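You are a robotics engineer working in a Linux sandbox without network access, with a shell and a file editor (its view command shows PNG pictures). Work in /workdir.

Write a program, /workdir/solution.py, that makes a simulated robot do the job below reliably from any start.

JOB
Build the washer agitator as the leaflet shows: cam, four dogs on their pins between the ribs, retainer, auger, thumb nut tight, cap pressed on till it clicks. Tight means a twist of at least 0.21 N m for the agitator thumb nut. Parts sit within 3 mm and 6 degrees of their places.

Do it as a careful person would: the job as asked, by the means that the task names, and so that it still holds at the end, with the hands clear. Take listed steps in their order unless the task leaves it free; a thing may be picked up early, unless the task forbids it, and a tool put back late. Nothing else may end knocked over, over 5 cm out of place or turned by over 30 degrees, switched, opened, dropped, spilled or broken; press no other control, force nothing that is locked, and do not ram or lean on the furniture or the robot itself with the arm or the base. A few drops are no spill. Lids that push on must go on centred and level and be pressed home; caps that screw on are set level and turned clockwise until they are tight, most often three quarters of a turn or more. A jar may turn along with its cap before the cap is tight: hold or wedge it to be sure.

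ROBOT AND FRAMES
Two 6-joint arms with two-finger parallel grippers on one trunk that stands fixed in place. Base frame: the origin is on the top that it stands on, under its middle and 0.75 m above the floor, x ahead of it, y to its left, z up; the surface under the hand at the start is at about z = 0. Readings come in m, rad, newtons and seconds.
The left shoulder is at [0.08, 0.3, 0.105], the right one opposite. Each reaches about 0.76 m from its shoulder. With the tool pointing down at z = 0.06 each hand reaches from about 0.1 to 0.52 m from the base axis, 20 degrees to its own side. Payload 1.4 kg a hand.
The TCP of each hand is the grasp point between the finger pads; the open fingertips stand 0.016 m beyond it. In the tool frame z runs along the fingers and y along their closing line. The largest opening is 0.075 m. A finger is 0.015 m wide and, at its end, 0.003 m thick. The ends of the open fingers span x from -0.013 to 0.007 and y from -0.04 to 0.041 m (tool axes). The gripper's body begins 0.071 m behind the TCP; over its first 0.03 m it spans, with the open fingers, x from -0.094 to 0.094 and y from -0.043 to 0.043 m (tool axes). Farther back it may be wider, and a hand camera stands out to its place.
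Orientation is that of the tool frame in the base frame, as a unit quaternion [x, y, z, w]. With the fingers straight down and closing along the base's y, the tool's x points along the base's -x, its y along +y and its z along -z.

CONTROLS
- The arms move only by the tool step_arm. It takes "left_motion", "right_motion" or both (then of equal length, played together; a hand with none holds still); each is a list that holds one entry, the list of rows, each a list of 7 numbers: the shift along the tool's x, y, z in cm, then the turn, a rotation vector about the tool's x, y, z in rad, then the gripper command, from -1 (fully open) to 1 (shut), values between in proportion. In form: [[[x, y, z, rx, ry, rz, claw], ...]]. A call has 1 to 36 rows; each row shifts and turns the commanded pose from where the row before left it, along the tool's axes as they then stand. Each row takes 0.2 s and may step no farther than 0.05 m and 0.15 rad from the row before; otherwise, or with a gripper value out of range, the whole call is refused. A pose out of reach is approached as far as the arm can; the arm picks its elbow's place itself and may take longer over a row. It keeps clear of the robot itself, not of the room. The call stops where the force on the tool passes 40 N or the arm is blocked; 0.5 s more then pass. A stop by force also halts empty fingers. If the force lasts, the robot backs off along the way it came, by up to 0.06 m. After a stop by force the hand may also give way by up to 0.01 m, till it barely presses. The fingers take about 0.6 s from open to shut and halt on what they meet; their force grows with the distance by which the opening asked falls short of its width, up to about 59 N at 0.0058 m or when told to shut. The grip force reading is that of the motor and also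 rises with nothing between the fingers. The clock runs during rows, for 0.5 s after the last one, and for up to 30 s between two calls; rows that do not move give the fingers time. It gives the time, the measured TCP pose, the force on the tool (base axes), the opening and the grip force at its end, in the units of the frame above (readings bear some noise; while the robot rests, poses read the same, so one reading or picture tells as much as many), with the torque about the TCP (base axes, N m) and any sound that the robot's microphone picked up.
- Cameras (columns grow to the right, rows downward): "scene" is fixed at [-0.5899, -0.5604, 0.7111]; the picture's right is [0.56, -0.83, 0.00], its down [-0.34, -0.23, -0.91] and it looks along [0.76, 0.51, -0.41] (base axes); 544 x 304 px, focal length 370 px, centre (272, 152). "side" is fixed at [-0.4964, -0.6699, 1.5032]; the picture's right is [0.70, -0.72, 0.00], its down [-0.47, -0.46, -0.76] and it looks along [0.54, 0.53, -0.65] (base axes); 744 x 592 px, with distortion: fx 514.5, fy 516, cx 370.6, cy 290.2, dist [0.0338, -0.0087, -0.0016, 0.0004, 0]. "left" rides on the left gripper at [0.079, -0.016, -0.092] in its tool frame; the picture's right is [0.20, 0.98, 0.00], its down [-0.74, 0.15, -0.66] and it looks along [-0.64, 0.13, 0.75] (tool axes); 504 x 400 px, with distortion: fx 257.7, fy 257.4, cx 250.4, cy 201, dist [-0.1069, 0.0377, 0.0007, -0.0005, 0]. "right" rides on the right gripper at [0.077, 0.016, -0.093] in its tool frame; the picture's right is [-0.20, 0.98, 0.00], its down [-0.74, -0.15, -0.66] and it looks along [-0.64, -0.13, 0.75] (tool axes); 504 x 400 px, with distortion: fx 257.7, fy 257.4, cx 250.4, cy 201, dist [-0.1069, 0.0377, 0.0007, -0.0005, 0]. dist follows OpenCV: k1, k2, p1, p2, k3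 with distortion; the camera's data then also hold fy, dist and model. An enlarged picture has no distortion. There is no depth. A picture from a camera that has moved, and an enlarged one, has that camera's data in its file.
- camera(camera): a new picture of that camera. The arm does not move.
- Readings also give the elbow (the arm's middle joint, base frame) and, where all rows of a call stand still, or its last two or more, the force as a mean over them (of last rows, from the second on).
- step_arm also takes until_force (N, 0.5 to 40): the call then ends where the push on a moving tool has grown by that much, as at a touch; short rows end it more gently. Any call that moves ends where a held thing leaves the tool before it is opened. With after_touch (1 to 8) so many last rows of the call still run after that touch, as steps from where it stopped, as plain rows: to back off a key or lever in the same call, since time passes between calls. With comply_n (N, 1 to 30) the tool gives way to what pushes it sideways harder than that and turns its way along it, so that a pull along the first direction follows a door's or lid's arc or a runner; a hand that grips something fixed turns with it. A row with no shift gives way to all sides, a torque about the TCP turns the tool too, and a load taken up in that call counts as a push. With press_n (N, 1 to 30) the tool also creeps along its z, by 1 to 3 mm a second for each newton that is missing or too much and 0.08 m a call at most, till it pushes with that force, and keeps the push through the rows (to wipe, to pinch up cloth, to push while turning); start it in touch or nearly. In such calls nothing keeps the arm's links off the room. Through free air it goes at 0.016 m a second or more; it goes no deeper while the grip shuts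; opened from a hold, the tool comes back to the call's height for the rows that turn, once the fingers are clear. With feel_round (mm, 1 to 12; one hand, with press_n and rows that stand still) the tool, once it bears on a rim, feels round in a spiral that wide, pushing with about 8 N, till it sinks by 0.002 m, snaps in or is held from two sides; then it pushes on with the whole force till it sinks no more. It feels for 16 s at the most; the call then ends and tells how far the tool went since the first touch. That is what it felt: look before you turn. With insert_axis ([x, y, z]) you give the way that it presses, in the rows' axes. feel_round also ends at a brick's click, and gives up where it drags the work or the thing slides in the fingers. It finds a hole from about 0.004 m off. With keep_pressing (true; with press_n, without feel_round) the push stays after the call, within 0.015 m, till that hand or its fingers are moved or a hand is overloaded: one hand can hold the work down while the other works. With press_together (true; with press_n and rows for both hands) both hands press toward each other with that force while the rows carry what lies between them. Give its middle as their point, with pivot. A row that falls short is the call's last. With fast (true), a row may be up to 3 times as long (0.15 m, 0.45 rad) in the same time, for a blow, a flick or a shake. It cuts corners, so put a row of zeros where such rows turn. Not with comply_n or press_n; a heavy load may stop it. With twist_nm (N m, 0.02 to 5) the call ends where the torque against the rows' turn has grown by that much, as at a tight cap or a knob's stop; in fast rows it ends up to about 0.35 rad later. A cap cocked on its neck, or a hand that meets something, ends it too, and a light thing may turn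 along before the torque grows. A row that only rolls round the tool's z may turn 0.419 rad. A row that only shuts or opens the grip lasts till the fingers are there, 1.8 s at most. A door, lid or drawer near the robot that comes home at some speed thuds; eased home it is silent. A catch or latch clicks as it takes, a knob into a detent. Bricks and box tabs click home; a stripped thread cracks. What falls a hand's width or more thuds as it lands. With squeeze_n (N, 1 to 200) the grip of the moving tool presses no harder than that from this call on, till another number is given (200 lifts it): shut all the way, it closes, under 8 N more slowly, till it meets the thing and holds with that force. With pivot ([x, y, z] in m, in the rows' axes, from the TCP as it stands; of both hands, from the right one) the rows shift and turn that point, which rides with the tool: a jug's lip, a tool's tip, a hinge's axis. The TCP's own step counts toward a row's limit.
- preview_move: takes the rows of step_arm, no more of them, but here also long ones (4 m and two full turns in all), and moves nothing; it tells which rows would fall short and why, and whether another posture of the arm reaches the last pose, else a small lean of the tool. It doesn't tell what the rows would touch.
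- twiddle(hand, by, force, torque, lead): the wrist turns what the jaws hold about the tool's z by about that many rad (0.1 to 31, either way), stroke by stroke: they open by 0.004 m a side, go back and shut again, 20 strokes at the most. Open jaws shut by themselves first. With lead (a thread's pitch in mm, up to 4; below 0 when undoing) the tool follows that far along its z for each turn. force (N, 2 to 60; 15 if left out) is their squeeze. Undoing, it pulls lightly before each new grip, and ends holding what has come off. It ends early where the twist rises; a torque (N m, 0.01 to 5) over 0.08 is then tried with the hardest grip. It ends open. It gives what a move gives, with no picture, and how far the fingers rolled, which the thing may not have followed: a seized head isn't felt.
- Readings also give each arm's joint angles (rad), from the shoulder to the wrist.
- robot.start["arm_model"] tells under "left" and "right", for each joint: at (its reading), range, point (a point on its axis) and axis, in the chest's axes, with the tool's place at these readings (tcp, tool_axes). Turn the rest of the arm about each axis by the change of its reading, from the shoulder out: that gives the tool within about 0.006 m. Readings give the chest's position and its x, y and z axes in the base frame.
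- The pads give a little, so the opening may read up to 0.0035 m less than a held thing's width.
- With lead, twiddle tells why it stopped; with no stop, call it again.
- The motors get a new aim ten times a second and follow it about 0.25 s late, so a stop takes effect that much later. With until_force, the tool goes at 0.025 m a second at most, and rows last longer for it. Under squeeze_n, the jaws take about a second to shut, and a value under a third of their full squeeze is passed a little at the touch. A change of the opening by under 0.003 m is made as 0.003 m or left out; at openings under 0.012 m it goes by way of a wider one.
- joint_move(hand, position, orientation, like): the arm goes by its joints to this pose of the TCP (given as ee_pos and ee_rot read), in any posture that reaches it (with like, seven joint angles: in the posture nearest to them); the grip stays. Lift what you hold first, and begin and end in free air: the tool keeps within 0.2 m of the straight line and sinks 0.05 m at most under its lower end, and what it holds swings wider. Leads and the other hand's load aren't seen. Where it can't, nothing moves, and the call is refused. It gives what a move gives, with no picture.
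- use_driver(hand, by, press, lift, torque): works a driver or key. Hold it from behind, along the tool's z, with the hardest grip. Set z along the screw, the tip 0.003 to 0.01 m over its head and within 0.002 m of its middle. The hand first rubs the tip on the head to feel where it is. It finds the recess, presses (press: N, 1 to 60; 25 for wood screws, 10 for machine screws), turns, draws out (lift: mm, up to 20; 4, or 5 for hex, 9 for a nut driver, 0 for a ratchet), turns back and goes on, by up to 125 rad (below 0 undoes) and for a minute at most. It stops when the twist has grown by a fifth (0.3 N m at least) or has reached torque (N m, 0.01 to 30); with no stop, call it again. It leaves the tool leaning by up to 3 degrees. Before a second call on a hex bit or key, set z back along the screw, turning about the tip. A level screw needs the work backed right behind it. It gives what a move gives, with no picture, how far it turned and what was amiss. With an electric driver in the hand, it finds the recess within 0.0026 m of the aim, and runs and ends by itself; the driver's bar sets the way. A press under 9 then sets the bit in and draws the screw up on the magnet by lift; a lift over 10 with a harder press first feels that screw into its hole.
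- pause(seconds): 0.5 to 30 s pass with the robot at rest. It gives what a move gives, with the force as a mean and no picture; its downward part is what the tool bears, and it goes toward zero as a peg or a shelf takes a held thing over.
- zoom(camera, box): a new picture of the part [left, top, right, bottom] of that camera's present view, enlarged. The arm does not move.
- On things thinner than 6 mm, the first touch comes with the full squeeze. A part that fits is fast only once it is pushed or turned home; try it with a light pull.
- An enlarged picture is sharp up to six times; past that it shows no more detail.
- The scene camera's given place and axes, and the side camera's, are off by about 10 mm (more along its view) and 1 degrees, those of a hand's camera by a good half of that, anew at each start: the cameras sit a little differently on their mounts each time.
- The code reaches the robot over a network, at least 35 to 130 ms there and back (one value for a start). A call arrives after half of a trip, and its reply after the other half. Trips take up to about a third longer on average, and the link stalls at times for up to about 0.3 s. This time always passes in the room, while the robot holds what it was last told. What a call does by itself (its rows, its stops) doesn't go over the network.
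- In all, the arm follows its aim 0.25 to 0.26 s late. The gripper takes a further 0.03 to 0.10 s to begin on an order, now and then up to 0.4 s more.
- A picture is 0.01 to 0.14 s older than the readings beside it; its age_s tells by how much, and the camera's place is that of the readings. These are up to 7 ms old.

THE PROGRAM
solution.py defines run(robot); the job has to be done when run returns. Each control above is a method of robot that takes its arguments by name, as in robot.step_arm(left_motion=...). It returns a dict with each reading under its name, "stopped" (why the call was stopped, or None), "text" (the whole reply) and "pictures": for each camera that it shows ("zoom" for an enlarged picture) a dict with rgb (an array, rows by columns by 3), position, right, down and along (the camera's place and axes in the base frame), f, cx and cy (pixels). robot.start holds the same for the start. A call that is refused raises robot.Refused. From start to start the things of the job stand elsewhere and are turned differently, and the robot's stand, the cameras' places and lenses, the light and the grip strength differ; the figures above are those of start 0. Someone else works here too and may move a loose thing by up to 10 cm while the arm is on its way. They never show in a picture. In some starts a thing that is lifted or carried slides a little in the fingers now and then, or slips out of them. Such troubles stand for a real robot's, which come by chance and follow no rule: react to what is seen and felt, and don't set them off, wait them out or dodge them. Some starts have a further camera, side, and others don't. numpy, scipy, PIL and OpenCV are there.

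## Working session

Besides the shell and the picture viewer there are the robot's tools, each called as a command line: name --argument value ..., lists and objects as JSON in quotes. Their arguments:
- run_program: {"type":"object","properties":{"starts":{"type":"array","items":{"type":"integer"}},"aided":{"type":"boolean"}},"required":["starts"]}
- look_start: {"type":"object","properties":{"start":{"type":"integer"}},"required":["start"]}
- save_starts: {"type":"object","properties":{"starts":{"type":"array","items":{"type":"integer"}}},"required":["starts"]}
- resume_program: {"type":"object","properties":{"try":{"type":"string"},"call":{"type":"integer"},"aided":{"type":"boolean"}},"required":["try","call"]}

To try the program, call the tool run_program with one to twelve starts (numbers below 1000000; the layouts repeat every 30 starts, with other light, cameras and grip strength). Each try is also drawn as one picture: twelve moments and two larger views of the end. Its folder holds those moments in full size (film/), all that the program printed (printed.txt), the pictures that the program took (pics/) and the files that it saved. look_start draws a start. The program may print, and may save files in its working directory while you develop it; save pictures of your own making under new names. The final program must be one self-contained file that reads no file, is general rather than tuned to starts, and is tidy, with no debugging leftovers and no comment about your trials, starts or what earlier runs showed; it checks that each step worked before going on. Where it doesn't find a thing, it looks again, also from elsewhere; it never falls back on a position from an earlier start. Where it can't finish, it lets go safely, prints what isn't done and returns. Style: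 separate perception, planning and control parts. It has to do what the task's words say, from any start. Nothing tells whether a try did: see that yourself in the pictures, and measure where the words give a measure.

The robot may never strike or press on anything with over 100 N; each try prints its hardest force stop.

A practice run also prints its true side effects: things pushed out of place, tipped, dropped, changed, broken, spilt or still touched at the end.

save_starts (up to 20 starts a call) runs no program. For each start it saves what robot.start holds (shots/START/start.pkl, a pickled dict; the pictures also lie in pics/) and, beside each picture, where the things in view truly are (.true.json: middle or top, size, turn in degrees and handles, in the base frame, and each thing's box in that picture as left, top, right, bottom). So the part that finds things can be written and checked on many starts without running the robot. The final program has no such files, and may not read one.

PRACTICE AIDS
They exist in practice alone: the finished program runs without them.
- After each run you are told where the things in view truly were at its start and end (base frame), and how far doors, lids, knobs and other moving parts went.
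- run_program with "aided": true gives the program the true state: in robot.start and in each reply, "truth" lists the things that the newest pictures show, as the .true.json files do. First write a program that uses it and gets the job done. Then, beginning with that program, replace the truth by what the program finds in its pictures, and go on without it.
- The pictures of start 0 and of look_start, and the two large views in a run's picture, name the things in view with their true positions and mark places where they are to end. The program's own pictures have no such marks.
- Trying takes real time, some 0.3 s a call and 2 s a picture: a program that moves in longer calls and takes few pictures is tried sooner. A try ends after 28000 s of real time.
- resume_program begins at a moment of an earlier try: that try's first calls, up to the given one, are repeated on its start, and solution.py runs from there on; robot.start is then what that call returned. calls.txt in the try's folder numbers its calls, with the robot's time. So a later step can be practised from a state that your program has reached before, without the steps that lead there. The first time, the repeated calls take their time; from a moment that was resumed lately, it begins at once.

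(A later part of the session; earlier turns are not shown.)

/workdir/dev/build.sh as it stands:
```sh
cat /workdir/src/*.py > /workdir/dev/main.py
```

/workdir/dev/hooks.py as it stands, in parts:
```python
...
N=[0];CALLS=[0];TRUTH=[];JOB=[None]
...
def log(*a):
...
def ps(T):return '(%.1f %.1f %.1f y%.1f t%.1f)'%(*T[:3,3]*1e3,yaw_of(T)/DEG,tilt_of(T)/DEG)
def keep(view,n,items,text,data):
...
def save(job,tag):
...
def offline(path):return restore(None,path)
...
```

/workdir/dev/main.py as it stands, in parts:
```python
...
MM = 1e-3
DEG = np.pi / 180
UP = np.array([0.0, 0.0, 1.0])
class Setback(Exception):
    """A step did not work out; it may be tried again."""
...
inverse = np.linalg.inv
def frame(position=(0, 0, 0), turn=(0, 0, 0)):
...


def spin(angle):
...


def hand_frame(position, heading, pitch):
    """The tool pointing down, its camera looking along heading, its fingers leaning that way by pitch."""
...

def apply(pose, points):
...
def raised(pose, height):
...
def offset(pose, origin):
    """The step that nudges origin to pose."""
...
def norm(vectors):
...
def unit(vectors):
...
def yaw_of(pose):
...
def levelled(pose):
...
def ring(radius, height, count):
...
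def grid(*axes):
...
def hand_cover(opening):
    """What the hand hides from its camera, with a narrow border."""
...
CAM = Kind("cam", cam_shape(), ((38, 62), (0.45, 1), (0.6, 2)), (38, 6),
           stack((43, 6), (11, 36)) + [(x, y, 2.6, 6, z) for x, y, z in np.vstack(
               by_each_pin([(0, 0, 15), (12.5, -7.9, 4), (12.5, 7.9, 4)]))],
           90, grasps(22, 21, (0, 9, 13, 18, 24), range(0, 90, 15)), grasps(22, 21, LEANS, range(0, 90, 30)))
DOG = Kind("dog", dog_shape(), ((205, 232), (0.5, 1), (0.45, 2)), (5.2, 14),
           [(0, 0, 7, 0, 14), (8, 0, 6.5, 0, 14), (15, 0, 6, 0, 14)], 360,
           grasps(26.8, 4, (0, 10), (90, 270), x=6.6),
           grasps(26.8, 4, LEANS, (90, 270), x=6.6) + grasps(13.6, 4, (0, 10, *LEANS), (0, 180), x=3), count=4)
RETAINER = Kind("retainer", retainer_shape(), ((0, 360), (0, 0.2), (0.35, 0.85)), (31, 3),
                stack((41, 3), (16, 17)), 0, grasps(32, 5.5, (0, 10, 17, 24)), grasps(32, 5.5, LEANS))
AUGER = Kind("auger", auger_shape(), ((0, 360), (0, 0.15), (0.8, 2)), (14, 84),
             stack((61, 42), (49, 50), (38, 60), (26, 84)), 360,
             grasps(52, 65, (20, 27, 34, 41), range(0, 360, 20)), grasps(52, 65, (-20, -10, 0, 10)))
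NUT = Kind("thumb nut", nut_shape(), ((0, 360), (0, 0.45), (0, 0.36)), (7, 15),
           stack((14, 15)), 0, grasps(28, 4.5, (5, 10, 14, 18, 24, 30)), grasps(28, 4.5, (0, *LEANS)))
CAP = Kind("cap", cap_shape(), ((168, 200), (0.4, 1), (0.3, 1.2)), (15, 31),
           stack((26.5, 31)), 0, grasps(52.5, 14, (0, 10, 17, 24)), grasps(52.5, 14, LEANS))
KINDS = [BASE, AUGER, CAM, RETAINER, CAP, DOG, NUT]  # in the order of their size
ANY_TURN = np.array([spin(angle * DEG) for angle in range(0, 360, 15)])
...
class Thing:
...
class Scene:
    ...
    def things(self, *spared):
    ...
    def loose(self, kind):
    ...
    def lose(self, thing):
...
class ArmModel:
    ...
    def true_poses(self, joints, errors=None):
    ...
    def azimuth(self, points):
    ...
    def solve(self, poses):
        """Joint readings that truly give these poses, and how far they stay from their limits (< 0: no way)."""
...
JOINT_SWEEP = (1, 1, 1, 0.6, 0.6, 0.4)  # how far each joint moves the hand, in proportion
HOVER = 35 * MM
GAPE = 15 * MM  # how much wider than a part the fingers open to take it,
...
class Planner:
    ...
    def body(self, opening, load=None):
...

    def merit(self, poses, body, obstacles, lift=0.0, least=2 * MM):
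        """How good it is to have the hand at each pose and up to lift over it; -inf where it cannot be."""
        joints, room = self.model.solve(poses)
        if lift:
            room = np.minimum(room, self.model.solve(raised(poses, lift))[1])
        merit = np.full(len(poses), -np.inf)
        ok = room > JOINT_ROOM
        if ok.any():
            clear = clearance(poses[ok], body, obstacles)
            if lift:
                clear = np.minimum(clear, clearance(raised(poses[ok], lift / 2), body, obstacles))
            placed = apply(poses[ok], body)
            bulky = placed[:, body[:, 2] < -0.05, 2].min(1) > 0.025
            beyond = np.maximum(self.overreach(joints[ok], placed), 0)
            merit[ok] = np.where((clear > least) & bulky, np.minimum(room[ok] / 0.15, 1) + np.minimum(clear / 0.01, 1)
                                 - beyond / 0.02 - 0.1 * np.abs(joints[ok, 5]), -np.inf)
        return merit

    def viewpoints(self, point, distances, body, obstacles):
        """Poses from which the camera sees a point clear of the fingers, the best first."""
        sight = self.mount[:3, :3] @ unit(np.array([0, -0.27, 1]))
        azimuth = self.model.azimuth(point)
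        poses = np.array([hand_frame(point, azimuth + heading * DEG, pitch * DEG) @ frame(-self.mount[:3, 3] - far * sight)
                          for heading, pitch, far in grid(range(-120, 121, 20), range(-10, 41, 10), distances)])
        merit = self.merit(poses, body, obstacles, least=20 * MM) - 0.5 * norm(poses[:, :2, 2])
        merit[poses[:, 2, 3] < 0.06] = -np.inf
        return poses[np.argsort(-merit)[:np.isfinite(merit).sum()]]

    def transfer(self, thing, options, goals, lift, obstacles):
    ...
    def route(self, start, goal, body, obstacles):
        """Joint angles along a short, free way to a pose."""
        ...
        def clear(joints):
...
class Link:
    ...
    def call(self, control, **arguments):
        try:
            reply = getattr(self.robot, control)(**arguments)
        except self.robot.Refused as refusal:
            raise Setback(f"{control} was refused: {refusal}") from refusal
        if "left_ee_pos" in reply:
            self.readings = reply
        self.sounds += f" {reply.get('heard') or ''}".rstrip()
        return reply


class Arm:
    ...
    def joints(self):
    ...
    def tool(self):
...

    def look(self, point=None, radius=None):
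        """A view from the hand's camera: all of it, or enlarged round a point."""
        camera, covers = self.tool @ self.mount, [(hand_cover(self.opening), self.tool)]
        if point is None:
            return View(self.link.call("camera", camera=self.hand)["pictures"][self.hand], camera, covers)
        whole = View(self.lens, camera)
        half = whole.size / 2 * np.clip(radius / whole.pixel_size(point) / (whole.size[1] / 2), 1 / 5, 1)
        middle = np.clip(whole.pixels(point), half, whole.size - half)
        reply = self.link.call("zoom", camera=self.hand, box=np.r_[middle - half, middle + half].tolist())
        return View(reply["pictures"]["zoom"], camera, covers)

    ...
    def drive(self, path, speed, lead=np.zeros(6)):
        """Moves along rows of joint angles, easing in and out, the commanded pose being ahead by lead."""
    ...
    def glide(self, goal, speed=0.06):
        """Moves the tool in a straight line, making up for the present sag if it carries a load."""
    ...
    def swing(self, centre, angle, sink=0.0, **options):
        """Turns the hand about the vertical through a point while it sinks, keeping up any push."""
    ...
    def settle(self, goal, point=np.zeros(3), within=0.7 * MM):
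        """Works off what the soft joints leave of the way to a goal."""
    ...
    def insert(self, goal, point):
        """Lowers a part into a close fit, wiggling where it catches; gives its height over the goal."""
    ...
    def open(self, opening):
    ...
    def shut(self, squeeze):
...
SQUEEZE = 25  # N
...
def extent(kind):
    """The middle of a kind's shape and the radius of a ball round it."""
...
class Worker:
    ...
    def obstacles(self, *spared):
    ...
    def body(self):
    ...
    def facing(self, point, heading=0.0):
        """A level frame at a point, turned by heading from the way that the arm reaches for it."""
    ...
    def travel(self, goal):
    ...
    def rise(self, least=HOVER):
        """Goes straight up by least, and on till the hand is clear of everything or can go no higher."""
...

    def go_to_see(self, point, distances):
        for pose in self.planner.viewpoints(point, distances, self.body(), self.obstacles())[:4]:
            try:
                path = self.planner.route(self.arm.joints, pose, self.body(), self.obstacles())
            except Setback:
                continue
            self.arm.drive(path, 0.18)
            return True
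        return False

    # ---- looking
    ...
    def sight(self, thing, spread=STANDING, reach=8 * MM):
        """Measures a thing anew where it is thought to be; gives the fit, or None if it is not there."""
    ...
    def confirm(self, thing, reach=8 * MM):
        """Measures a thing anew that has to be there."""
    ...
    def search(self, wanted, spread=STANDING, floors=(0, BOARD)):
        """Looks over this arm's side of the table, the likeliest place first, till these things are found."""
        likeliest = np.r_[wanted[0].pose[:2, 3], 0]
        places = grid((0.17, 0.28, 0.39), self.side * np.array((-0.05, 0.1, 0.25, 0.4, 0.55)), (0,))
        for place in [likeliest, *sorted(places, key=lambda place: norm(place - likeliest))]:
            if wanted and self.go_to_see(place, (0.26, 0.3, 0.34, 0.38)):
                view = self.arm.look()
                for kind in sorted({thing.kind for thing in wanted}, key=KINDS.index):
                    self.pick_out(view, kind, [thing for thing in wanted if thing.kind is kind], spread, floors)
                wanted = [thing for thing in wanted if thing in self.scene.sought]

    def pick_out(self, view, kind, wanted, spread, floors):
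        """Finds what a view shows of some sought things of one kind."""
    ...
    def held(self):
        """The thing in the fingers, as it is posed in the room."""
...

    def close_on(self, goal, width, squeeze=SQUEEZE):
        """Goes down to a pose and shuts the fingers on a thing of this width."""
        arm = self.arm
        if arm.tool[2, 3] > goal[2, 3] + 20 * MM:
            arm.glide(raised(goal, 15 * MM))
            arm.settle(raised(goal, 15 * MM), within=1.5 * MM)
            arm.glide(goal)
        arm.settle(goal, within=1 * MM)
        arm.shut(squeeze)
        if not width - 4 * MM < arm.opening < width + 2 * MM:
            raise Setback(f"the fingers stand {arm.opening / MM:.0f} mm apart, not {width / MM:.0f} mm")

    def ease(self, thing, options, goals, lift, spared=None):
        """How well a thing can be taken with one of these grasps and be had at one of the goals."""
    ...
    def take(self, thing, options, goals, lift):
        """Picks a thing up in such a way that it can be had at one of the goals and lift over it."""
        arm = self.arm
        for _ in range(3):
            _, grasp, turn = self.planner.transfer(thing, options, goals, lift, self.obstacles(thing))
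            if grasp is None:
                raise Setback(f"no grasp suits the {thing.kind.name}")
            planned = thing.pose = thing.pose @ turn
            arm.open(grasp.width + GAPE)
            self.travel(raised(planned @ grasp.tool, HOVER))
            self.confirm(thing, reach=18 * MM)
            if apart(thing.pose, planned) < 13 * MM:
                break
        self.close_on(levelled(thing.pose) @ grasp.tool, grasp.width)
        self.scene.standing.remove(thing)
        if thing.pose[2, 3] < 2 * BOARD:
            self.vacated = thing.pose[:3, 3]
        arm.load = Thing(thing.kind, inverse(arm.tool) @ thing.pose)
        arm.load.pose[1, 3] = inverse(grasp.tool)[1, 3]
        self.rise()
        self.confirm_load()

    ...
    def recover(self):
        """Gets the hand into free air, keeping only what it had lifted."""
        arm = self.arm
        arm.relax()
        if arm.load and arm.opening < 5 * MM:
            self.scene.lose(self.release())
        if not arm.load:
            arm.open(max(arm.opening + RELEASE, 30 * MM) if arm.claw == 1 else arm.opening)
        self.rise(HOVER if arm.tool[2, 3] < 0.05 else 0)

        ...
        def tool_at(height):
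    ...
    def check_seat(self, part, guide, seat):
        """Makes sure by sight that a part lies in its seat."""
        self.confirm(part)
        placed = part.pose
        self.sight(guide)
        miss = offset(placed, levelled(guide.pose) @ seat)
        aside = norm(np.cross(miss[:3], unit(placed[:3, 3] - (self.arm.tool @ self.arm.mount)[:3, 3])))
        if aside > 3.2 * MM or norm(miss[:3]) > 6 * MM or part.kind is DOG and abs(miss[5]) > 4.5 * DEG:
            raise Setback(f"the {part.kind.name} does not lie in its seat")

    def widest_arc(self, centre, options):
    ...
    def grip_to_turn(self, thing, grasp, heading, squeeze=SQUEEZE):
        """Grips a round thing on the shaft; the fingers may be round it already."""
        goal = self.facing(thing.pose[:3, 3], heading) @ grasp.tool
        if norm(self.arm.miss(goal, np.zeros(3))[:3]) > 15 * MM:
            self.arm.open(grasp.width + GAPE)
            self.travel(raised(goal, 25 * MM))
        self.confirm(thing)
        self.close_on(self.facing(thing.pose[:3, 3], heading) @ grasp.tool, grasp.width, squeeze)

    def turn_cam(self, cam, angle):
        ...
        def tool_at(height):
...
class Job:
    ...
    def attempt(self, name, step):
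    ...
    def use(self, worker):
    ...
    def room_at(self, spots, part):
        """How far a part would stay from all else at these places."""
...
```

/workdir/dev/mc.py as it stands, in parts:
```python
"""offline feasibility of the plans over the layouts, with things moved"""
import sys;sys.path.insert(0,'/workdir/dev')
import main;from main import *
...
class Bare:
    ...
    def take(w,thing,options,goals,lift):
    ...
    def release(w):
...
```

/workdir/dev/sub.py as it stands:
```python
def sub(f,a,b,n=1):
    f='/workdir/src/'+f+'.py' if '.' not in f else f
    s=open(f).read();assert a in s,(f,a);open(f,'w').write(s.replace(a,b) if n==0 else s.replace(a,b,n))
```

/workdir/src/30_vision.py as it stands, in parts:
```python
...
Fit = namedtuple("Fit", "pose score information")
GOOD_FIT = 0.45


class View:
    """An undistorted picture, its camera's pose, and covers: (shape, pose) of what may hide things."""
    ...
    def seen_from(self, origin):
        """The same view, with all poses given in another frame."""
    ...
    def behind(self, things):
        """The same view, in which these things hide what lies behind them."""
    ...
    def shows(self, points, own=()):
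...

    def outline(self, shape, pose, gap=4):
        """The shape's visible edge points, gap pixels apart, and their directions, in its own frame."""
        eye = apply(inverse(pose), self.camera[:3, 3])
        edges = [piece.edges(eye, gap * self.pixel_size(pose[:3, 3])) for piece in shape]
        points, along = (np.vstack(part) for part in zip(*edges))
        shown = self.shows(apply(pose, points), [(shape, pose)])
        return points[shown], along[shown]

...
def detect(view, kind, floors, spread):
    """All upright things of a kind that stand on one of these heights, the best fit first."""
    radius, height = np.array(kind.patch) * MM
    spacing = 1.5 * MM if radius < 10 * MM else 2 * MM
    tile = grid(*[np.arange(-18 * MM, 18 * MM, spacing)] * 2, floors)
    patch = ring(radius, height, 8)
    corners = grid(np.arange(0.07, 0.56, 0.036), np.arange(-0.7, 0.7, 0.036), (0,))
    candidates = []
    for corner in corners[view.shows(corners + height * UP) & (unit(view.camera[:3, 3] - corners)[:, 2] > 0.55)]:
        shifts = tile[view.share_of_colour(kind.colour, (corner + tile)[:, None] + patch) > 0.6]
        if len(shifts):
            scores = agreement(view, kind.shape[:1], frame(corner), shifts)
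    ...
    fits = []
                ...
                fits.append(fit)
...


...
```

```bash
cd /workdir && cat > /tmp/e.py <<'E'
import sys;sys.path.insert(0,'/workdir/dev')
from sub import sub
sub('30_vision','''    def outline(self, shape, pose, gap=4):''','''    def overlooks(self, places, marks):
        """For each place: whether all marks round it show, from near and steeply enough to tell a thing there."""
        rays = self.camera[:3, 3] - places
        good = (unit(rays)[:, 2] > 0.55) & (norm(rays) < 0.48)
        good[good] = self.shows((places[good, None] + marks).reshape(-1, 3)).reshape(-1, len(marks)).all(1)
        return good

    def outline(self, shape, pose, gap=4):''')
sub('30_vision','''    corners = grid(np.arange(0.07, 0.56, 0.036), np.arange(-0.7, 0.7, 0.036), (0,))
    candidates = []
    for corner in corners[view.shows(corners + height * UP) & (unit(view.camera[:3, 3] - corners)[:, 2] > 0.55)]:
''','''    candidates = []
    for corner in PLACES[np.any([view.overlooks(PLACES, [mark]) for mark in ring(18 * MM, height, 4)], 0)]:
''')
sub('30_vision','''GOOD_FIT = 0.45
''','''GOOD_FIT = 0.45
PLACES = grid(np.arange(0.03, 0.56, 0.036), np.arange(-0.72, 0.73, 0.036), (0,))  # on the table, to be searched
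''')
sub('50_planning','''lift=0.0, least=2 * MM):''','''lift=0.0, least=2 * MM, overreach=0.2):''')
sub('50_planning','''            merit[ok] = np.where((clear > least) & bulky, np.minimum(room[ok] / 0.15, 1) + np.minimum(clear / 0.01, 1)
                                 - beyond / 0.02 - 0.1 * np.abs(joints[ok, 5]), -np.inf)
''','''            merit[ok] = np.where((clear > least) & bulky & (beyond <= overreach),
                                 np.minimum(room[ok] / 0.15, 1) + np.minimum(clear / 0.01, 1) - beyond / 0.02
                                 - 0.1 * np.abs(joints[ok, 5]), -np.inf)
''')
sub('50_planning','''        merit = self.merit(poses, body, obstacles, least=20 * MM) - 0.5 * norm(poses[:, :2, 2])
        merit[poses[:, 2, 3] < 0.06] = -np.inf
        return poses[np.argsort(-merit)[:np.isfinite(merit).sum()]]
''','''        return self.in_free_air(poses, body, obstacles)

    def outlooks(self, body, obstacles):
        """Poses all round the shoulder from which to look the table over."""
        foot = frame(self.model.points[0] * (1, 1, 0))
        places = np.array([foot @ spin(azimuth * DEG) @ frame((radius, 0, height)) for azimuth, radius, height
                           in grid(range(-80, 81, 20), (0.18, 0.24, 0.3, 0.36), (0.14, 0.2))])
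        turns = np.array([hand_frame((0, 0, 0), *angles * DEG) for angles in grid(range(-105, 106, 35), (-10, 5, 20))])
        return self.in_free_air(np.vstack(places[:, None] @ turns), body, obstacles)

    def in_free_air(self, poses, body, obstacles):
        """Those poses that keep well clear of everything, the best first."""
        merit = self.merit(poses, body, obstacles, least=20 * MM, overreach=0) - 0.5 * norm(poses[:, :2, 2])
        merit[poses[:, 2, 3] < 0.06] = -np.inf
        return poses[np.argsort(-merit)[:np.isfinite(merit).sum()]]
''')
sub('60_control','''    def look(self, point=None, radius=None):''','''    def preview(self):
        """What the hand's camera can see, as a view in the tool's frame whose picture is out of date."""
        return View(self.lens, self.mount, [(hand_cover(self.opening), np.eye(4))])

    def look(self, point=None, radius=None):''')
sub('60_control','''        camera, covers = self.tool @ self.mount, [(hand_cover(self.opening), self.tool)]
        if point is None:
            return View(self.link.call("camera", camera=self.hand)["pictures"][self.hand], camera, covers)
        whole = View(self.lens, camera)
''','''        whole = self.preview().seen_from(inverse(self.tool))
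        if point is None:
            return View(self.link.call("camera", camera=self.hand)["pictures"][self.hand], whole.camera, whole.covers)
''')
sub('60_control','''View(reply["pictures"]["zoom"], camera, covers)''','''View(reply["pictures"]["zoom"], whole.camera, whole.covers)''')
sub('70_skills','''    def go_to_see(self, point, distances):
        for pose in self.planner.viewpoints(point, distances, self.body(), self.obstacles())[:4]:
            try:
                path = self.planner.route(self.arm.joints, pose, self.body(), self.obstacles())
            except Setback:
                continue
            self.arm.drive(path, 0.18)
            return True
        return False
''','''    def go_to_any(self, poses):
        """Goes to the first of a few poses to which there is a way; tells whether there was one."""
        for pose in poses[:4]:
            try:
                path = self.planner.route(self.arm.joints, pose, self.body(), self.obstacles())
            except Setback:
                continue
            self.arm.drive(path, 0.18)
            return True
        return False

    def go_to_see(self, point, distances):
        return self.go_to_any(self.planner.viewpoints(point, distances, self.body(), self.obstacles()))
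''')
sub('70_skills','''        """Looks over this arm's side of the table, the likeliest place first, till these things are found."""
        likeliest = np.r_[wanted[0].pose[:2, 3], 0]
        places = grid((0.17, 0.28, 0.39), self.side * np.array((-0.05, 0.1, 0.25, 0.4, 0.55)), (0,))
        for place in [likeliest, *sorted(places, key=lambda place: norm(place - likeliest))]:
            if wanted and self.go_to_see(place, (0.26, 0.3, 0.34, 0.38)):
                view = self.arm.look()
                for kind in sorted({thing.kind for thing in wanted}, key=KINDS.index):
                    self.pick_out(view, kind, [thing for thing in wanted if thing.kind is kind], spread, floors)
                wanted = [thing for thing in wanted if thing in self.scene.sought]
''','''        """Looks the table over, each time from where most of the likely places show, till these things are found."""
        radius, height = np.max([thing.kind.patch for thing in wanted], 0) * MM
        marks = np.vstack([ring(radius + 10 * MM, 0, 4), height * UP])
        poses, preview = self.planner.outlooks(self.body(), self.obstacles()), self.arm.preview()
        shown = np.array([preview.seen_from(inverse(pose)).overlooks(PLACES, marks) for pose in poses])
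        unseen = np.ones(len(PLACES))
        for _ in range(8):
            likely = sum((1 + (norm(PLACES[:, :2] - thing.pose[:2, 3]) / 0.1) ** 2) ** -2 for thing in wanted)
            effort = norm((self.arm.model.solve(poses)[0] - self.arm.joints) * JOINT_SWEEP)
            if not wanted or not self.go_to_any(poses[np.argsort(-(shown @ (likely * unseen)) / (6 + effort))]):
                return
            view = self.arm.look()
            for kind in sorted({thing.kind for thing in wanted}, key=KINDS.index):
                self.pick_out(view, kind, [thing for thing in wanted if thing.kind is kind], spread, floors)
            wanted = [thing for thing in wanted if thing in self.scene.sought]
            unseen[view.overlooks(PLACES, marks)] *= 0.5
            unseen[view.behind(self.scene.things()).overlooks(PLACES, marks)] *= 0.2
''')
sub('70_skills','''        if arm.load and arm.opening < 5 * MM:
            self.scene.lose(self.release())
''','''        if arm.load:
            arm.shut(SQUEEZE)
            if arm.opening < 5 * MM:
                self.scene.lose(self.release())
''')
sub('70_skills','''        """Makes sure by sight that a part lies in its seat."""
        self.confirm(part)
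        placed = part.pose
        self.sight(guide)
        miss = offset(placed, levelled(guide.pose) @ seat)
        aside = norm(np.cross(miss[:3], unit(placed[:3, 3] - (self.arm.tool @ self.arm.mount)[:3, 3])))
        if aside > 3.2 * MM or norm(miss[:3]) > 6 * MM or part.kind is DOG and abs(miss[5]) > 4.5 * DEG:
            raise Setback(f"the {part.kind.name} does not lie in its seat")
''','''        """Makes sure by sight, from a second place if need be, that a part lies in its seat."""
        if self.seen_seated(part, guide, seat):
            return
        middle, radius = extent(part.kind)
        if self.go_to_see(apply(part.pose, middle), radius + np.array((0.14, 0.17, 0.2))):
            if self.seen_seated(part, guide, seat):
                return
        self.confirm(part)
        raise Setback(f"the {part.kind.name} does not lie in its seat")

    def seen_seated(self, part, guide, seat):
        fit = self.sight(part)
        if fit is None or not self.sight(guide):
            return False
        miss = offset(fit.pose, levelled(guide.pose) @ seat)
        aside = norm(np.cross(miss[:3], unit(fit.pose[:3, 3] - (self.arm.tool @ self.arm.mount)[:3, 3])))
        return aside < 3.2 * MM and norm(miss[:3]) < 6 * MM and (part.kind is not DOG or abs(miss[5]) < 4.5 * DEG)
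''')
sub('70_skills','''        goal = self.facing(thing.pose[:3, 3], heading) @ grasp.tool
        if norm(self.arm.miss(goal, np.zeros(3))[:3]) > 15 * MM:
            self.arm.open(grasp.width + GAPE)
            self.travel(raised(goal, 25 * MM))
        self.confirm(thing)
        self.close_on(self.facing(thing.pose[:3, 3], heading) @ grasp.tool, grasp.width, squeeze)
''','''        def tool_at(heading):
            return self.facing(thing.pose[:3, 3], heading) @ grasp.tool

        if norm(self.arm.miss(tool_at(heading), np.zeros(3))[:3]) > 15 * MM:
            self.arm.open(grasp.width + GAPE)
            self.travel(raised(tool_at(0), 25 * MM))
            self.confirm(thing)
            self.descend(tool_at(0))
            self.arm.swing(thing.pose[:3, 3], heading)
        self.confirm(thing)
        self.close_on(tool_at(heading), grasp.width, squeeze)
''')
sub('70_skills','''    def close_on(self, goal, width, squeeze=SQUEEZE):
        """Goes down to a pose and shuts the fingers on a thing of this width."""
        arm = self.arm
        if arm.tool[2, 3] > goal[2, 3] + 20 * MM:
            arm.glide(raised(goal, 15 * MM))
            arm.settle(raised(goal, 15 * MM), within=1.5 * MM)
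            arm.glide(goal)
        arm.settle''','''    def descend(self, goal):
        """Lowers the open fingers round a thing."""
        self.arm.glide(raised(goal, 15 * MM))
        self.arm.settle(raised(goal, 15 * MM), within=1.5 * MM)
        self.arm.glide(goal)

    def close_on(self, goal, width, squeeze=SQUEEZE):
        """Settles at a pose and shuts the fingers on a thing of this width."""
        arm = self.arm
        arm.settle''')
sub('70_skills','''        self.close_on(levelled(thing.pose) @ grasp.tool, grasp.width)
''','''        self.descend(levelled(thing.pose) @ grasp.tool)
        self.close_on(levelled(thing.pose) @ grasp.tool, grasp.width)
''')
E
python3 /tmp/e.py; sh dev/build.sh; cat dev/mc.py
```

```text
"""offline feasibility of the plans over the layouts, with things moved"""
import sys;sys.path.insert(0,'/workdir/dev')
import main;from main import *
import hooks,layouts,time
rng=np.random.default_rng(int(sys.argv[2]) if len(sys.argv)>2 else 0)
NAMES={'agitator base':BASE,'agitator cam':CAM,'agitator dog':DOG,'dog retainer':RETAINER,'agitator auger':AUGER,'agitator thumb nut':NUT,'agitator cap':CAP}
class Bare:
    def __init__(s,T):s.R=[t for t in T if 'board' in t['name'] or 'leaflet' in t['name']];s.base=[t for t in T if t['name']=='agitator base'][0]['centre'][:2]
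    def share_of_colour(s,c,P):
        ok=norm(P[...,:2]-s.base)>.1
        for t in s.R:
            q=(P-t['centre'])@spin(t['yaw']*DEG)[:3,:3];ok&=~((abs(q[...,0])<t['size'][0]/2)&(abs(q[...,1])<t['size'][1]/2))
        return ok.mean(1)
def place(job,thing):
    """a mover's displacement that keeps clear of other things"""
    for _ in range(200):
        d=rng.uniform(.04,.1)*ring(1,0,360)[rng.integers(360)];p=thing.pose[:3,3]+d
        R=norm(skin(thing.kind)[:,:2]).max()
        others=[t for t in job.scene.things() if t not in thing.with_riders()]
        c=clearance(np.array([frame(p)]),np.array([.01*UP]),cylinders(others))[0]
        b=job.middle_view.base;job.middle_view.base=(9,9);sh=job.middle_view.share_of_colour(0,p[None,None]+ring(R,0,16))[0];job.middle_view.base=b
        if (c>R+.005 or c>=.0999 and R>.09) and (sh==1 or sh==0 and thing.kind is not BASE) and .13<p[0]<.45:
            p[2]=0 if sh==1 else BOARD;thing.move_to(frame(p,(yaw_of(thing.pose)+rng.uniform(-.4,.4))*UP));return
def fake(job,events):
    def take(w,thing,options,goals,lift):
        if job.pending and job.pending[0] is thing.kind and (job.pending[1] or w is job.right):
            job.pending=None;place(job,thing);events.append('moved %s %s'%(thing.kind.name,hooks.ps(thing.pose)));raise Setback('moved')
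        m,g,turn=w.planner.transfer(thing,options,goals,lift,w.obstacles(thing))
        if g is None:raise Setback('no grasp '+thing.kind.name+hooks.ps(thing.pose))
        if options is not thing.kind.grasps:events.append('spare %s %s w%.0f p%.0f'%(w.arm.hand[0],thing.kind.name,g.width*1e3,180-tilt_of(g.tool)/DEG))
        job.scene.standing.remove(thing);w.arm.load=Thing(thing.kind,inverse(g.tool));w.arm.link.readings[w.arm.hand+'_opening']=g.width
    def put_down(w,goals):
        t=Thing(w.arm.load.kind,goals[w.best_goal(goals,HOVER)]);w.arm.load=None;job.scene.standing.append(t);return t
    def thread_on(w,guide,seats,fitting):
        seat=seats[w.best_goal(levelled(guide.pose)@seats,fitting.clear)];w.put=levelled(guide.pose)@seat;return seat
    def release(w):
        t=Thing(w.arm.load.kind,w.put);w.arm.load=None;job.scene.standing.append(t);return t
    def turn_cam(w,cam,angle):
        g,a,b=w.widest_arc(cam.pose[:3,3],HUB_GRASPS)
        if a-b<abs(angle):events.append('camarc %.0f'%((a-b)/DEG))
        cam.move_to(cam.pose@spin(np.clip(angle,b-a,a-b)));events.append('turn')
    def screw(w,nut):
        g,a,b=w.widest_arc(nut.pose[:3,3],NUT.grasps)
        if a-b<120*DEG:events.append('nutarc %.0f p%.0f'%((a-b)/DEG,180-tilt_of(g.tool)/DEG))
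    def start_thread(w,a,seats):thread_on(w,a,seats,FITTINGS[NUT]);return release(w)
    W=main.Worker
    W.take,W.put_down,W.thread_on,W.release,W.turn_cam,W.start_thread=take,put_down,thread_on,release,turn_cam,start_thread
    W.screw_home=screw
    W.let_go=W.check_seat=W.park=W.press_home=lambda *a:None
def trial(s,mode):
    job=hooks.offline('/workdir/runs/026_start2/state_c53.pkl');T=layouts.truth(s);job.scene.standing[:]=[];job.middle_view=Bare(T)
    for w in job.workers:w.arm.model.errors=rng.normal(size=12)*ArmModel.DOUBT*.7
    for t in T:
        k=NAMES.get(t['name'])
        if k:
            p=frame((*t['centre'][:2],t['foot_top_z'][0]),t['yaw']*DEG*UP)
            job.scene.standing.append(Thing(k,p@frame((-.0066,0,0)) if k is DOG else p))
    ev=[];job.pending=None
    if mode=='base':b,=job.scene.loose(BASE);place(job,b);job.middle_view.base=b.pose[:2,3];ev.append('base '+hooks.ps(b.pose))
    elif mode=='part':job.pending=([CAM,DOG,DOG,RETAINER,AUGER,NUT,CAP][rng.integers(7)],rng.integers(2))
    fake(job,ev)
    for name,step in job.steps:
        if 'dog' in name and not job.scene.loose(DOG):continue
        for n in range(2):
            try:step();break
            except Setback as e:
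                if str(e)!='moved':return ev+['FAIL %s: %s'%(name,e)]
    return ev
if __name__=='__main__':
  for s in (map(int,sys.argv[3:]) if len(sys.argv)>3 else range(30)):
    t=time.time();ev=trial(s,sys.argv[1]);print(s,'%.0fs'%(time.time()-t),'turns',ev.count('turn'),[e for e in ev if e!='turn'],flush=True)
```

```bash
cd /workdir && cat > /tmp/e.py <<'E'
import sys;sys.path.insert(0,'/workdir/dev')
from sub import sub
sub('70_skills','''        unseen = np.ones(len(PLACES))
''','''        joints, unseen = self.arm.model.solve(poses)[0], np.ones(len(PLACES))
''')
sub('70_skills','''norm((self.arm.model.solve(poses)[0] - self.arm.joints) * JOINT_SWEEP)''','''norm((joints - self.arm.joints) * JOINT_SWEEP)''')
sub('dev/mc.py','size=12','size=13')
E
python3 /tmp/e.py; sh dev/build.sh; cat > dev/exp_drop.py <<'E'
"""practice only: topples parts on purpose to get pictures of them"""
import hooks
from hooks import *
def topple(job,w,thing,tilt,rng):
    job.use(w);kind=thing.kind
    opts=[g for g in list(kind.grasps)+list(kind.spare_grasps) if kind is not DOG or g.width>.02]
    opts=[g for g in opts if w.ease(thing,[g],thing.pose@ANY_TURN,HOVER)>-np.inf]
    lean=lambda g:g.tool[:3,2]@np.cross(g.tool[:3,1],UP)
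    opts.sort(key=lambda g:hooks.offset(g.tool,hand_frame((0,0,0),yaw_of(g.tool)+np.pi,0))[3:]@g.tool[:3,1],reverse=True)
    g=min(opts,key=lambda g:-g.tool[2,0]*-1)
    w.take(thing,[g],thing.pose@ANY_TURN,HOVER)
    spots=grid(np.arange(.12,.38,.02),w.side*np.arange(-.05,.62,.02),(0,))
    spots=spots[job.room_at(spots,w.arm.load)>.025]
    spots=spots[rng.permutation(len(spots))[:60]]
    load=w.arm.load;c=[]
    for p in spots:
        for h in(-90,-45,0,45,90):
            for pitch in(-30,-15,20,35,50,70,90,110):
                for z in(.045,.07,.1,.14):
                    c.append(hand_frame(p+(z+extent(kind)[1]*.7)*UP,w.arm.model.azimuth(p)+h*DEG,pitch*DEG))
    c=np.array(c);t=np.arccos((c@load.pose)[:,2,2])/DEG;c,t=c[abs(t-tilt)<45],t[abs(t-tilt)<45]
    m=np.concatenate([w.planner.merit(x,w.body(),w.obstacles(),least=.015,overreach=0) for x in np.array_split(c,1+len(c)//500)])
    m=np.where(m>-np.inf,0.3*m-abs(t-tilt)/25-c[:,2,3]/.06,-np.inf)
    w.go_to_any(c[np.argsort(-m)])
    log('DROP',kind.name,ps(w.held().pose));at=w.held().pose[:3,3]*(1,1,0)
    w.arm.open(.075);w.arm.load=None;w.arm.open(.075);w.rise(.03)
    if w.go_to_see(at,(.22,.26,.3)):w.arm.look()
    name=kind.name
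    ts=[t for t in TRUTH if t['name'].endswith(name)]
    if not ts:log('not in view');return
    t=min(ts,key=lambda t:norm(np.array(t['centre'][:2])-at[:2]));log('LANDED',t['centre'],t.get('yaw'),t.get('tilt'));c=np.array(t['centre'])
    R=extent(kind)[1]
    job.scene.standing.append(Thing(kind,frame(c*(1,1,0))))
    for i in range(3):
        ps_=w.planner.viewpoints(c,(.15+R,.2+R) if i else(.28,.32),w.body(),w.obstacles())
        if len(ps_) and w.go_to_any(ps_[rng.permutation(len(ps_))]):
            for v in([w.arm.look()] if i==0 else[])+[w.arm.look(c,R*1.3+.008)]:
                keep(v,kind.name,[],'%s %s'%(name,t.get('tilt')),(c,(),{},t));log('  #%d SAMPLE %s'%(hooks.N[0],name),t['centre'],t.get('tilt'))
def run(robot):
    job=Job(robot)
    for name,step in job.steps[:2]:
        if not job.attempt(name,step):return
    hooks.save(job,'ready')
    rng=np.random.default_rng(int(abs(robot.start['left_ee_pos'][0])*1e4))
    todo=[(job.right,k,t) for k,t in((CAP,rng.choice((90,150))),(NUT,rng.choice((90,150))),(AUGER,rng.choice((50,90))))]+[(job.left,DOG,t) for t in(80,150,100,150)]+[(job.left,CAM,rng.choice((40,70))),(job.left,RETAINER,60)]
    things=[(w,[x for x in job.scene.loose(k)][sum(kk is k for _,kk,_ in todo[:i])],t) for i,(w,k,t) in enumerate(todo)]
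    for w,thing,t in things:
        try:topple(job,w,thing,t,rng)
        except (Setback,ValueError) as e:
            log('failed',thing.kind.name,repr(e))
            try:w.recover();w.arm.open(.075);w.arm.load=None
            except Setback:pass
            job.scene.sought.clear()
    hooks.save(job,'end')
E
cat > solution.py <<'E'
import sys; sys.path.insert(0,'/workdir/dev')
from exp_drop import *
E
cat > /tmp/k.py <<'E'
import sys,time
sys.path.insert(0,'/workdir/dev')
from hooks import *
job=offline('runs/027_start14/state_r20.pkl');w=job.right
t=time.time();poses=w.planner.outlooks(w.body(),w.obstacles());print(len(poses),time.time()-t)
pre=w.arm.preview();marks=np.vstack([ring(.09,0,4),.023*UP])
shown=np.array([pre.seen_from(inverse(p)).overlooks(PLACES,marks) for p in poses]);print(time.time()-t,shown.sum(1).max())
np.set_printoptions(linewidth=250)
print(np.minimum(shown.sum(0),99).reshape(15,-1)[:,:26])
E
python3 /tmp/k.py
```

```text
84 0.12840652465820312
0.33724236488342285 53
[[12 11 11  7  4  2  0  0  0  0  0  0  0  0  0  0  0  0  0  0  1  2  2  2  2  1]
 [14 13  9  8  4  2  0  0  0  0  0  0  0  0  0  0  0  0  0  0  3  3  3  4  3  1]
 [16 12 14  8  4  1  0  0  0  0  0  0  0  0  0  0  0  0  0  0  3  6  7  5  7  3]
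 [12 13 13  9  6  2  0  0  0  0  0  0  0  0  0  0  0  0  0  2  5  7  7  7  8  4]
 [18 16 15 13  8  3  1  0  0  0  0  0  0  0  0  0  0  0  1  5  6  8  9  8  7  5]
 [19 19 18 14  8  6  1  1  0  0  0  0  0  0  0  0  0  1  4  5  7  7  9 10  8  6]
 [18 16 15 14 11  9  7  2  1  0  0  0  0  0  0  1  1  3  5 10 10 13 13 12  9  4]
 [16 18 17 19 15 14  9  8  4  2  2  0  0  1  1  2  4  7  9 12 13 14 14  9 12  6]
 [14 13 19 19 18 16 12  8  8  8  4  2  2  2  4  7  8 12 12 12 17 12 16 10  9  7]
 [11 19 19 17 20 15 13 15 13 10 10  9  9  9  9 10 16 16 13 14 15 17 11 13 10  6]
 [11 14 15 20 15 15 16 15 16 16 13 12 14 15 14 16 20 20 18 15 17 14 12 13  8  4]
 [ 9 10 14 13 16 16 18 18 17 17 15 15 19 23 17 16 15 18 18 18 14 15  9  9  9  5]
 [ 6  7  9 14 12 16 15 18 16 19 15 19 19 19 20 18 17 19 17 15 13 12  9  7  3  2]
 [ 3  5  7  5  7 10 11 14 14 15 14 17 15 20 13 14 16  9 12 11  8  8  8  4  3  1]
 [ 2  4  4  4  5  7 10  6 10  7 11 11  9 11  8  8 11  6  6  6  6  4  2  3  1  1]]
```

```bash
cd /workdir && cat > /tmp/k.py <<'E'
import sys,time
sys.path.insert(0,'/workdir/dev')
from hooks import *
job=offline('runs/027_start14/state_r20.pkl');w=job.right;P=w.planner
np.set_printoptions(linewidth=250)
print(P.model.limits/DEG)
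def A():
    foot = frame(P.model.points[0] * (1, 1, 0))
    places = np.array([foot @ spin(azimuth * DEG) @ frame((radius, 0, height),(0,-lean*DEG,0)) for azimuth, radius, height,lean
                           in grid(range(-80, 81, 20), (0.16, 0.22, 0.28,.34), (0.15, 0.2),(0,15,30))])
    turns = np.array([hand_frame((0, 0, 0), *angles * DEG) for angles in grid(range(-105, 106, 35), (-20,0, 20))])
    return np.vstack(places[:, None] @ turns)
def B():
    poses=P.model.true_poses(P.random.uniform(*P.model.limits.T,(100000,6)))
    return poses[(poses[:,2,2]<-.7)&(abs(poses[:,2,3]-.18)<.06)&(poses[:,0,3]>.08)&(poses[:,0,3]<.42)]
for f in(A,B):
    t=time.time();c=f();poses=P.in_free_air(c,w.body(),w.obstacles());print(len(c),len(poses),time.time()-t)
    pre=w.arm.preview();marks=np.vstack([ring(.09,0,4),.023*UP])
    shown=np.array([pre.seen_from(inverse(p)).overlooks(PLACES,marks) for p in poses]);print(time.time()-t,shown.sum(1).max())
    print(np.minimum(shown.sum(0),99).reshape(15,-1)[:9,:26])
E
python3 /tmp/k.py
```

```text
[[-148.   173. ]
 [ -88.   118. ]
 [   2.   125.5]
 [ -88.    88. ]
 [   2.   178. ]
 [-118.   118. ]]
4536 322 0.39788150787353516
0.7794299125671387 53
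[[31 37 27 25 14  8  2  0  0  0  0  0  0  0  0  0  0  0  1  3  2  6 10  7  6  2]
 [40 40 36 27 17  6  2  0  0  0  0  0  0  0  0  0  0  0  0  3  6 11 14  8  6  2]
 [42 47 37 27 17  8  1  0  0  0  0  0  0  0  0  0  0  0  2  7 10 17 20 10  6  5]
 [40 50 43 37 21 11  3  0  0  0  0  0  0  0  0  0  0  1  4  9 15 20 25 21 17  7]
 [55 60 56 41 29 15  5  1  0  0  0  0  0  0  0  0  1  3  7 11 21 24 24 21 20 14]
 [52 59 56 49 32 21 14  6  3  1  0  0  0  0  0  1  4  7 13 23 31 29 28 23 16 14]
 [50 53 51 44 40 34 21 13  5  3  2  2  1  2  1  4 11 16 24 31 40 38 33 30 17 14]
 [43 57 46 51 53 41 33 20 15 10  7  5  5  6  5 13 19 26 32 44 49 48 43 30 24 15]
 [38 45 53 58 58 57 44 33 31 22 18 17 16 17 17 23 34 40 44 49 53 44 42 32 27 14]]
440 89 0.27968549728393555
0.3576314449310303 52
[[ 5  6  3  2  3  2  1  0  0  0  0  0  0  0  0  0  0  0  1  1  2  3  3  2  2  0]
 [ 7  7  6  6  3  3  3  0  0  0  0  0  0  0  0  0  0  1  1  1  4  4  4  2  2  0]
 [ 6  7  8  6  5  1  2  1  0  0  0  0  0  0  0  0  1  1  5  6  6  6  3  2  3  2]
 [ 6  7  9  8  3  4  2  1  0  0  0  0  0  0  0  1  1  4  5  3  4  5  5  7  7  3]
 [ 5  5  8  8  8  5  3  2  0  0  0  0  0  1  2  1  2  3  4  2  4  4  9  9  8  5]
 [ 5  6  8  9  7  5  5  1  0  0  0  0  1  1  1  1  1  1  2  2  8 12  9  6  5  6]
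 [ 6  6  8  8  7  5  5  4  2  1  2  0  2  1  1  0  1  3  3  4  8 11  8  7  8  9]
 [ 7  7 10  7  5  7  3  3  2  2  3  1  4  4  2  3  5  5  6  9  8  8  8 11 13  9]
 [ 7 10 11  9  9  8  4  5  4  5  5  6  5  5  9  7  6  5  8 10  8  8 12 11 14  9]]
```

```bash
cd /workdir && cat > /tmp/e.py <<'E'
import sys;sys.path.insert(0,'/workdir/dev')
from sub import sub
sub('50_planning','''        places = np.array([foot @ spin(azimuth * DEG) @ frame((radius, 0, height)) for azimuth, radius, height
                           in grid(range(-80, 81, 20), (0.18, 0.24, 0.3, 0.36), (0.14, 0.2))])
        turns = np.array([hand_frame((0, 0, 0), *angles * DEG) for angles in grid(range(-105, 106, 35), (-10, 5, 20))])
''','''        places = np.array([foot @ spin(azimuth * DEG) @ frame((radius, 0, height), (0, -lean * DEG, 0))
                           for azimuth, radius, height, lean
                           in grid(range(-80, 81, 20), (0.16, 0.22, 0.28, 0.34), (0.15, 0.2), (0, 15, 30))])
        turns = np.array([hand_frame((0, 0, 0), *angles * DEG) for angles in grid(range(-105, 106, 35), (-20, 0, 20))])
''')
sub('70_skills','ring(radius + 10 * MM, 0, 4)','ring(0.8 * radius + 12 * MM, 0, 4)')
E
python3 /tmp/e.py; sh dev/build.sh
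```

```text
(no output)
```

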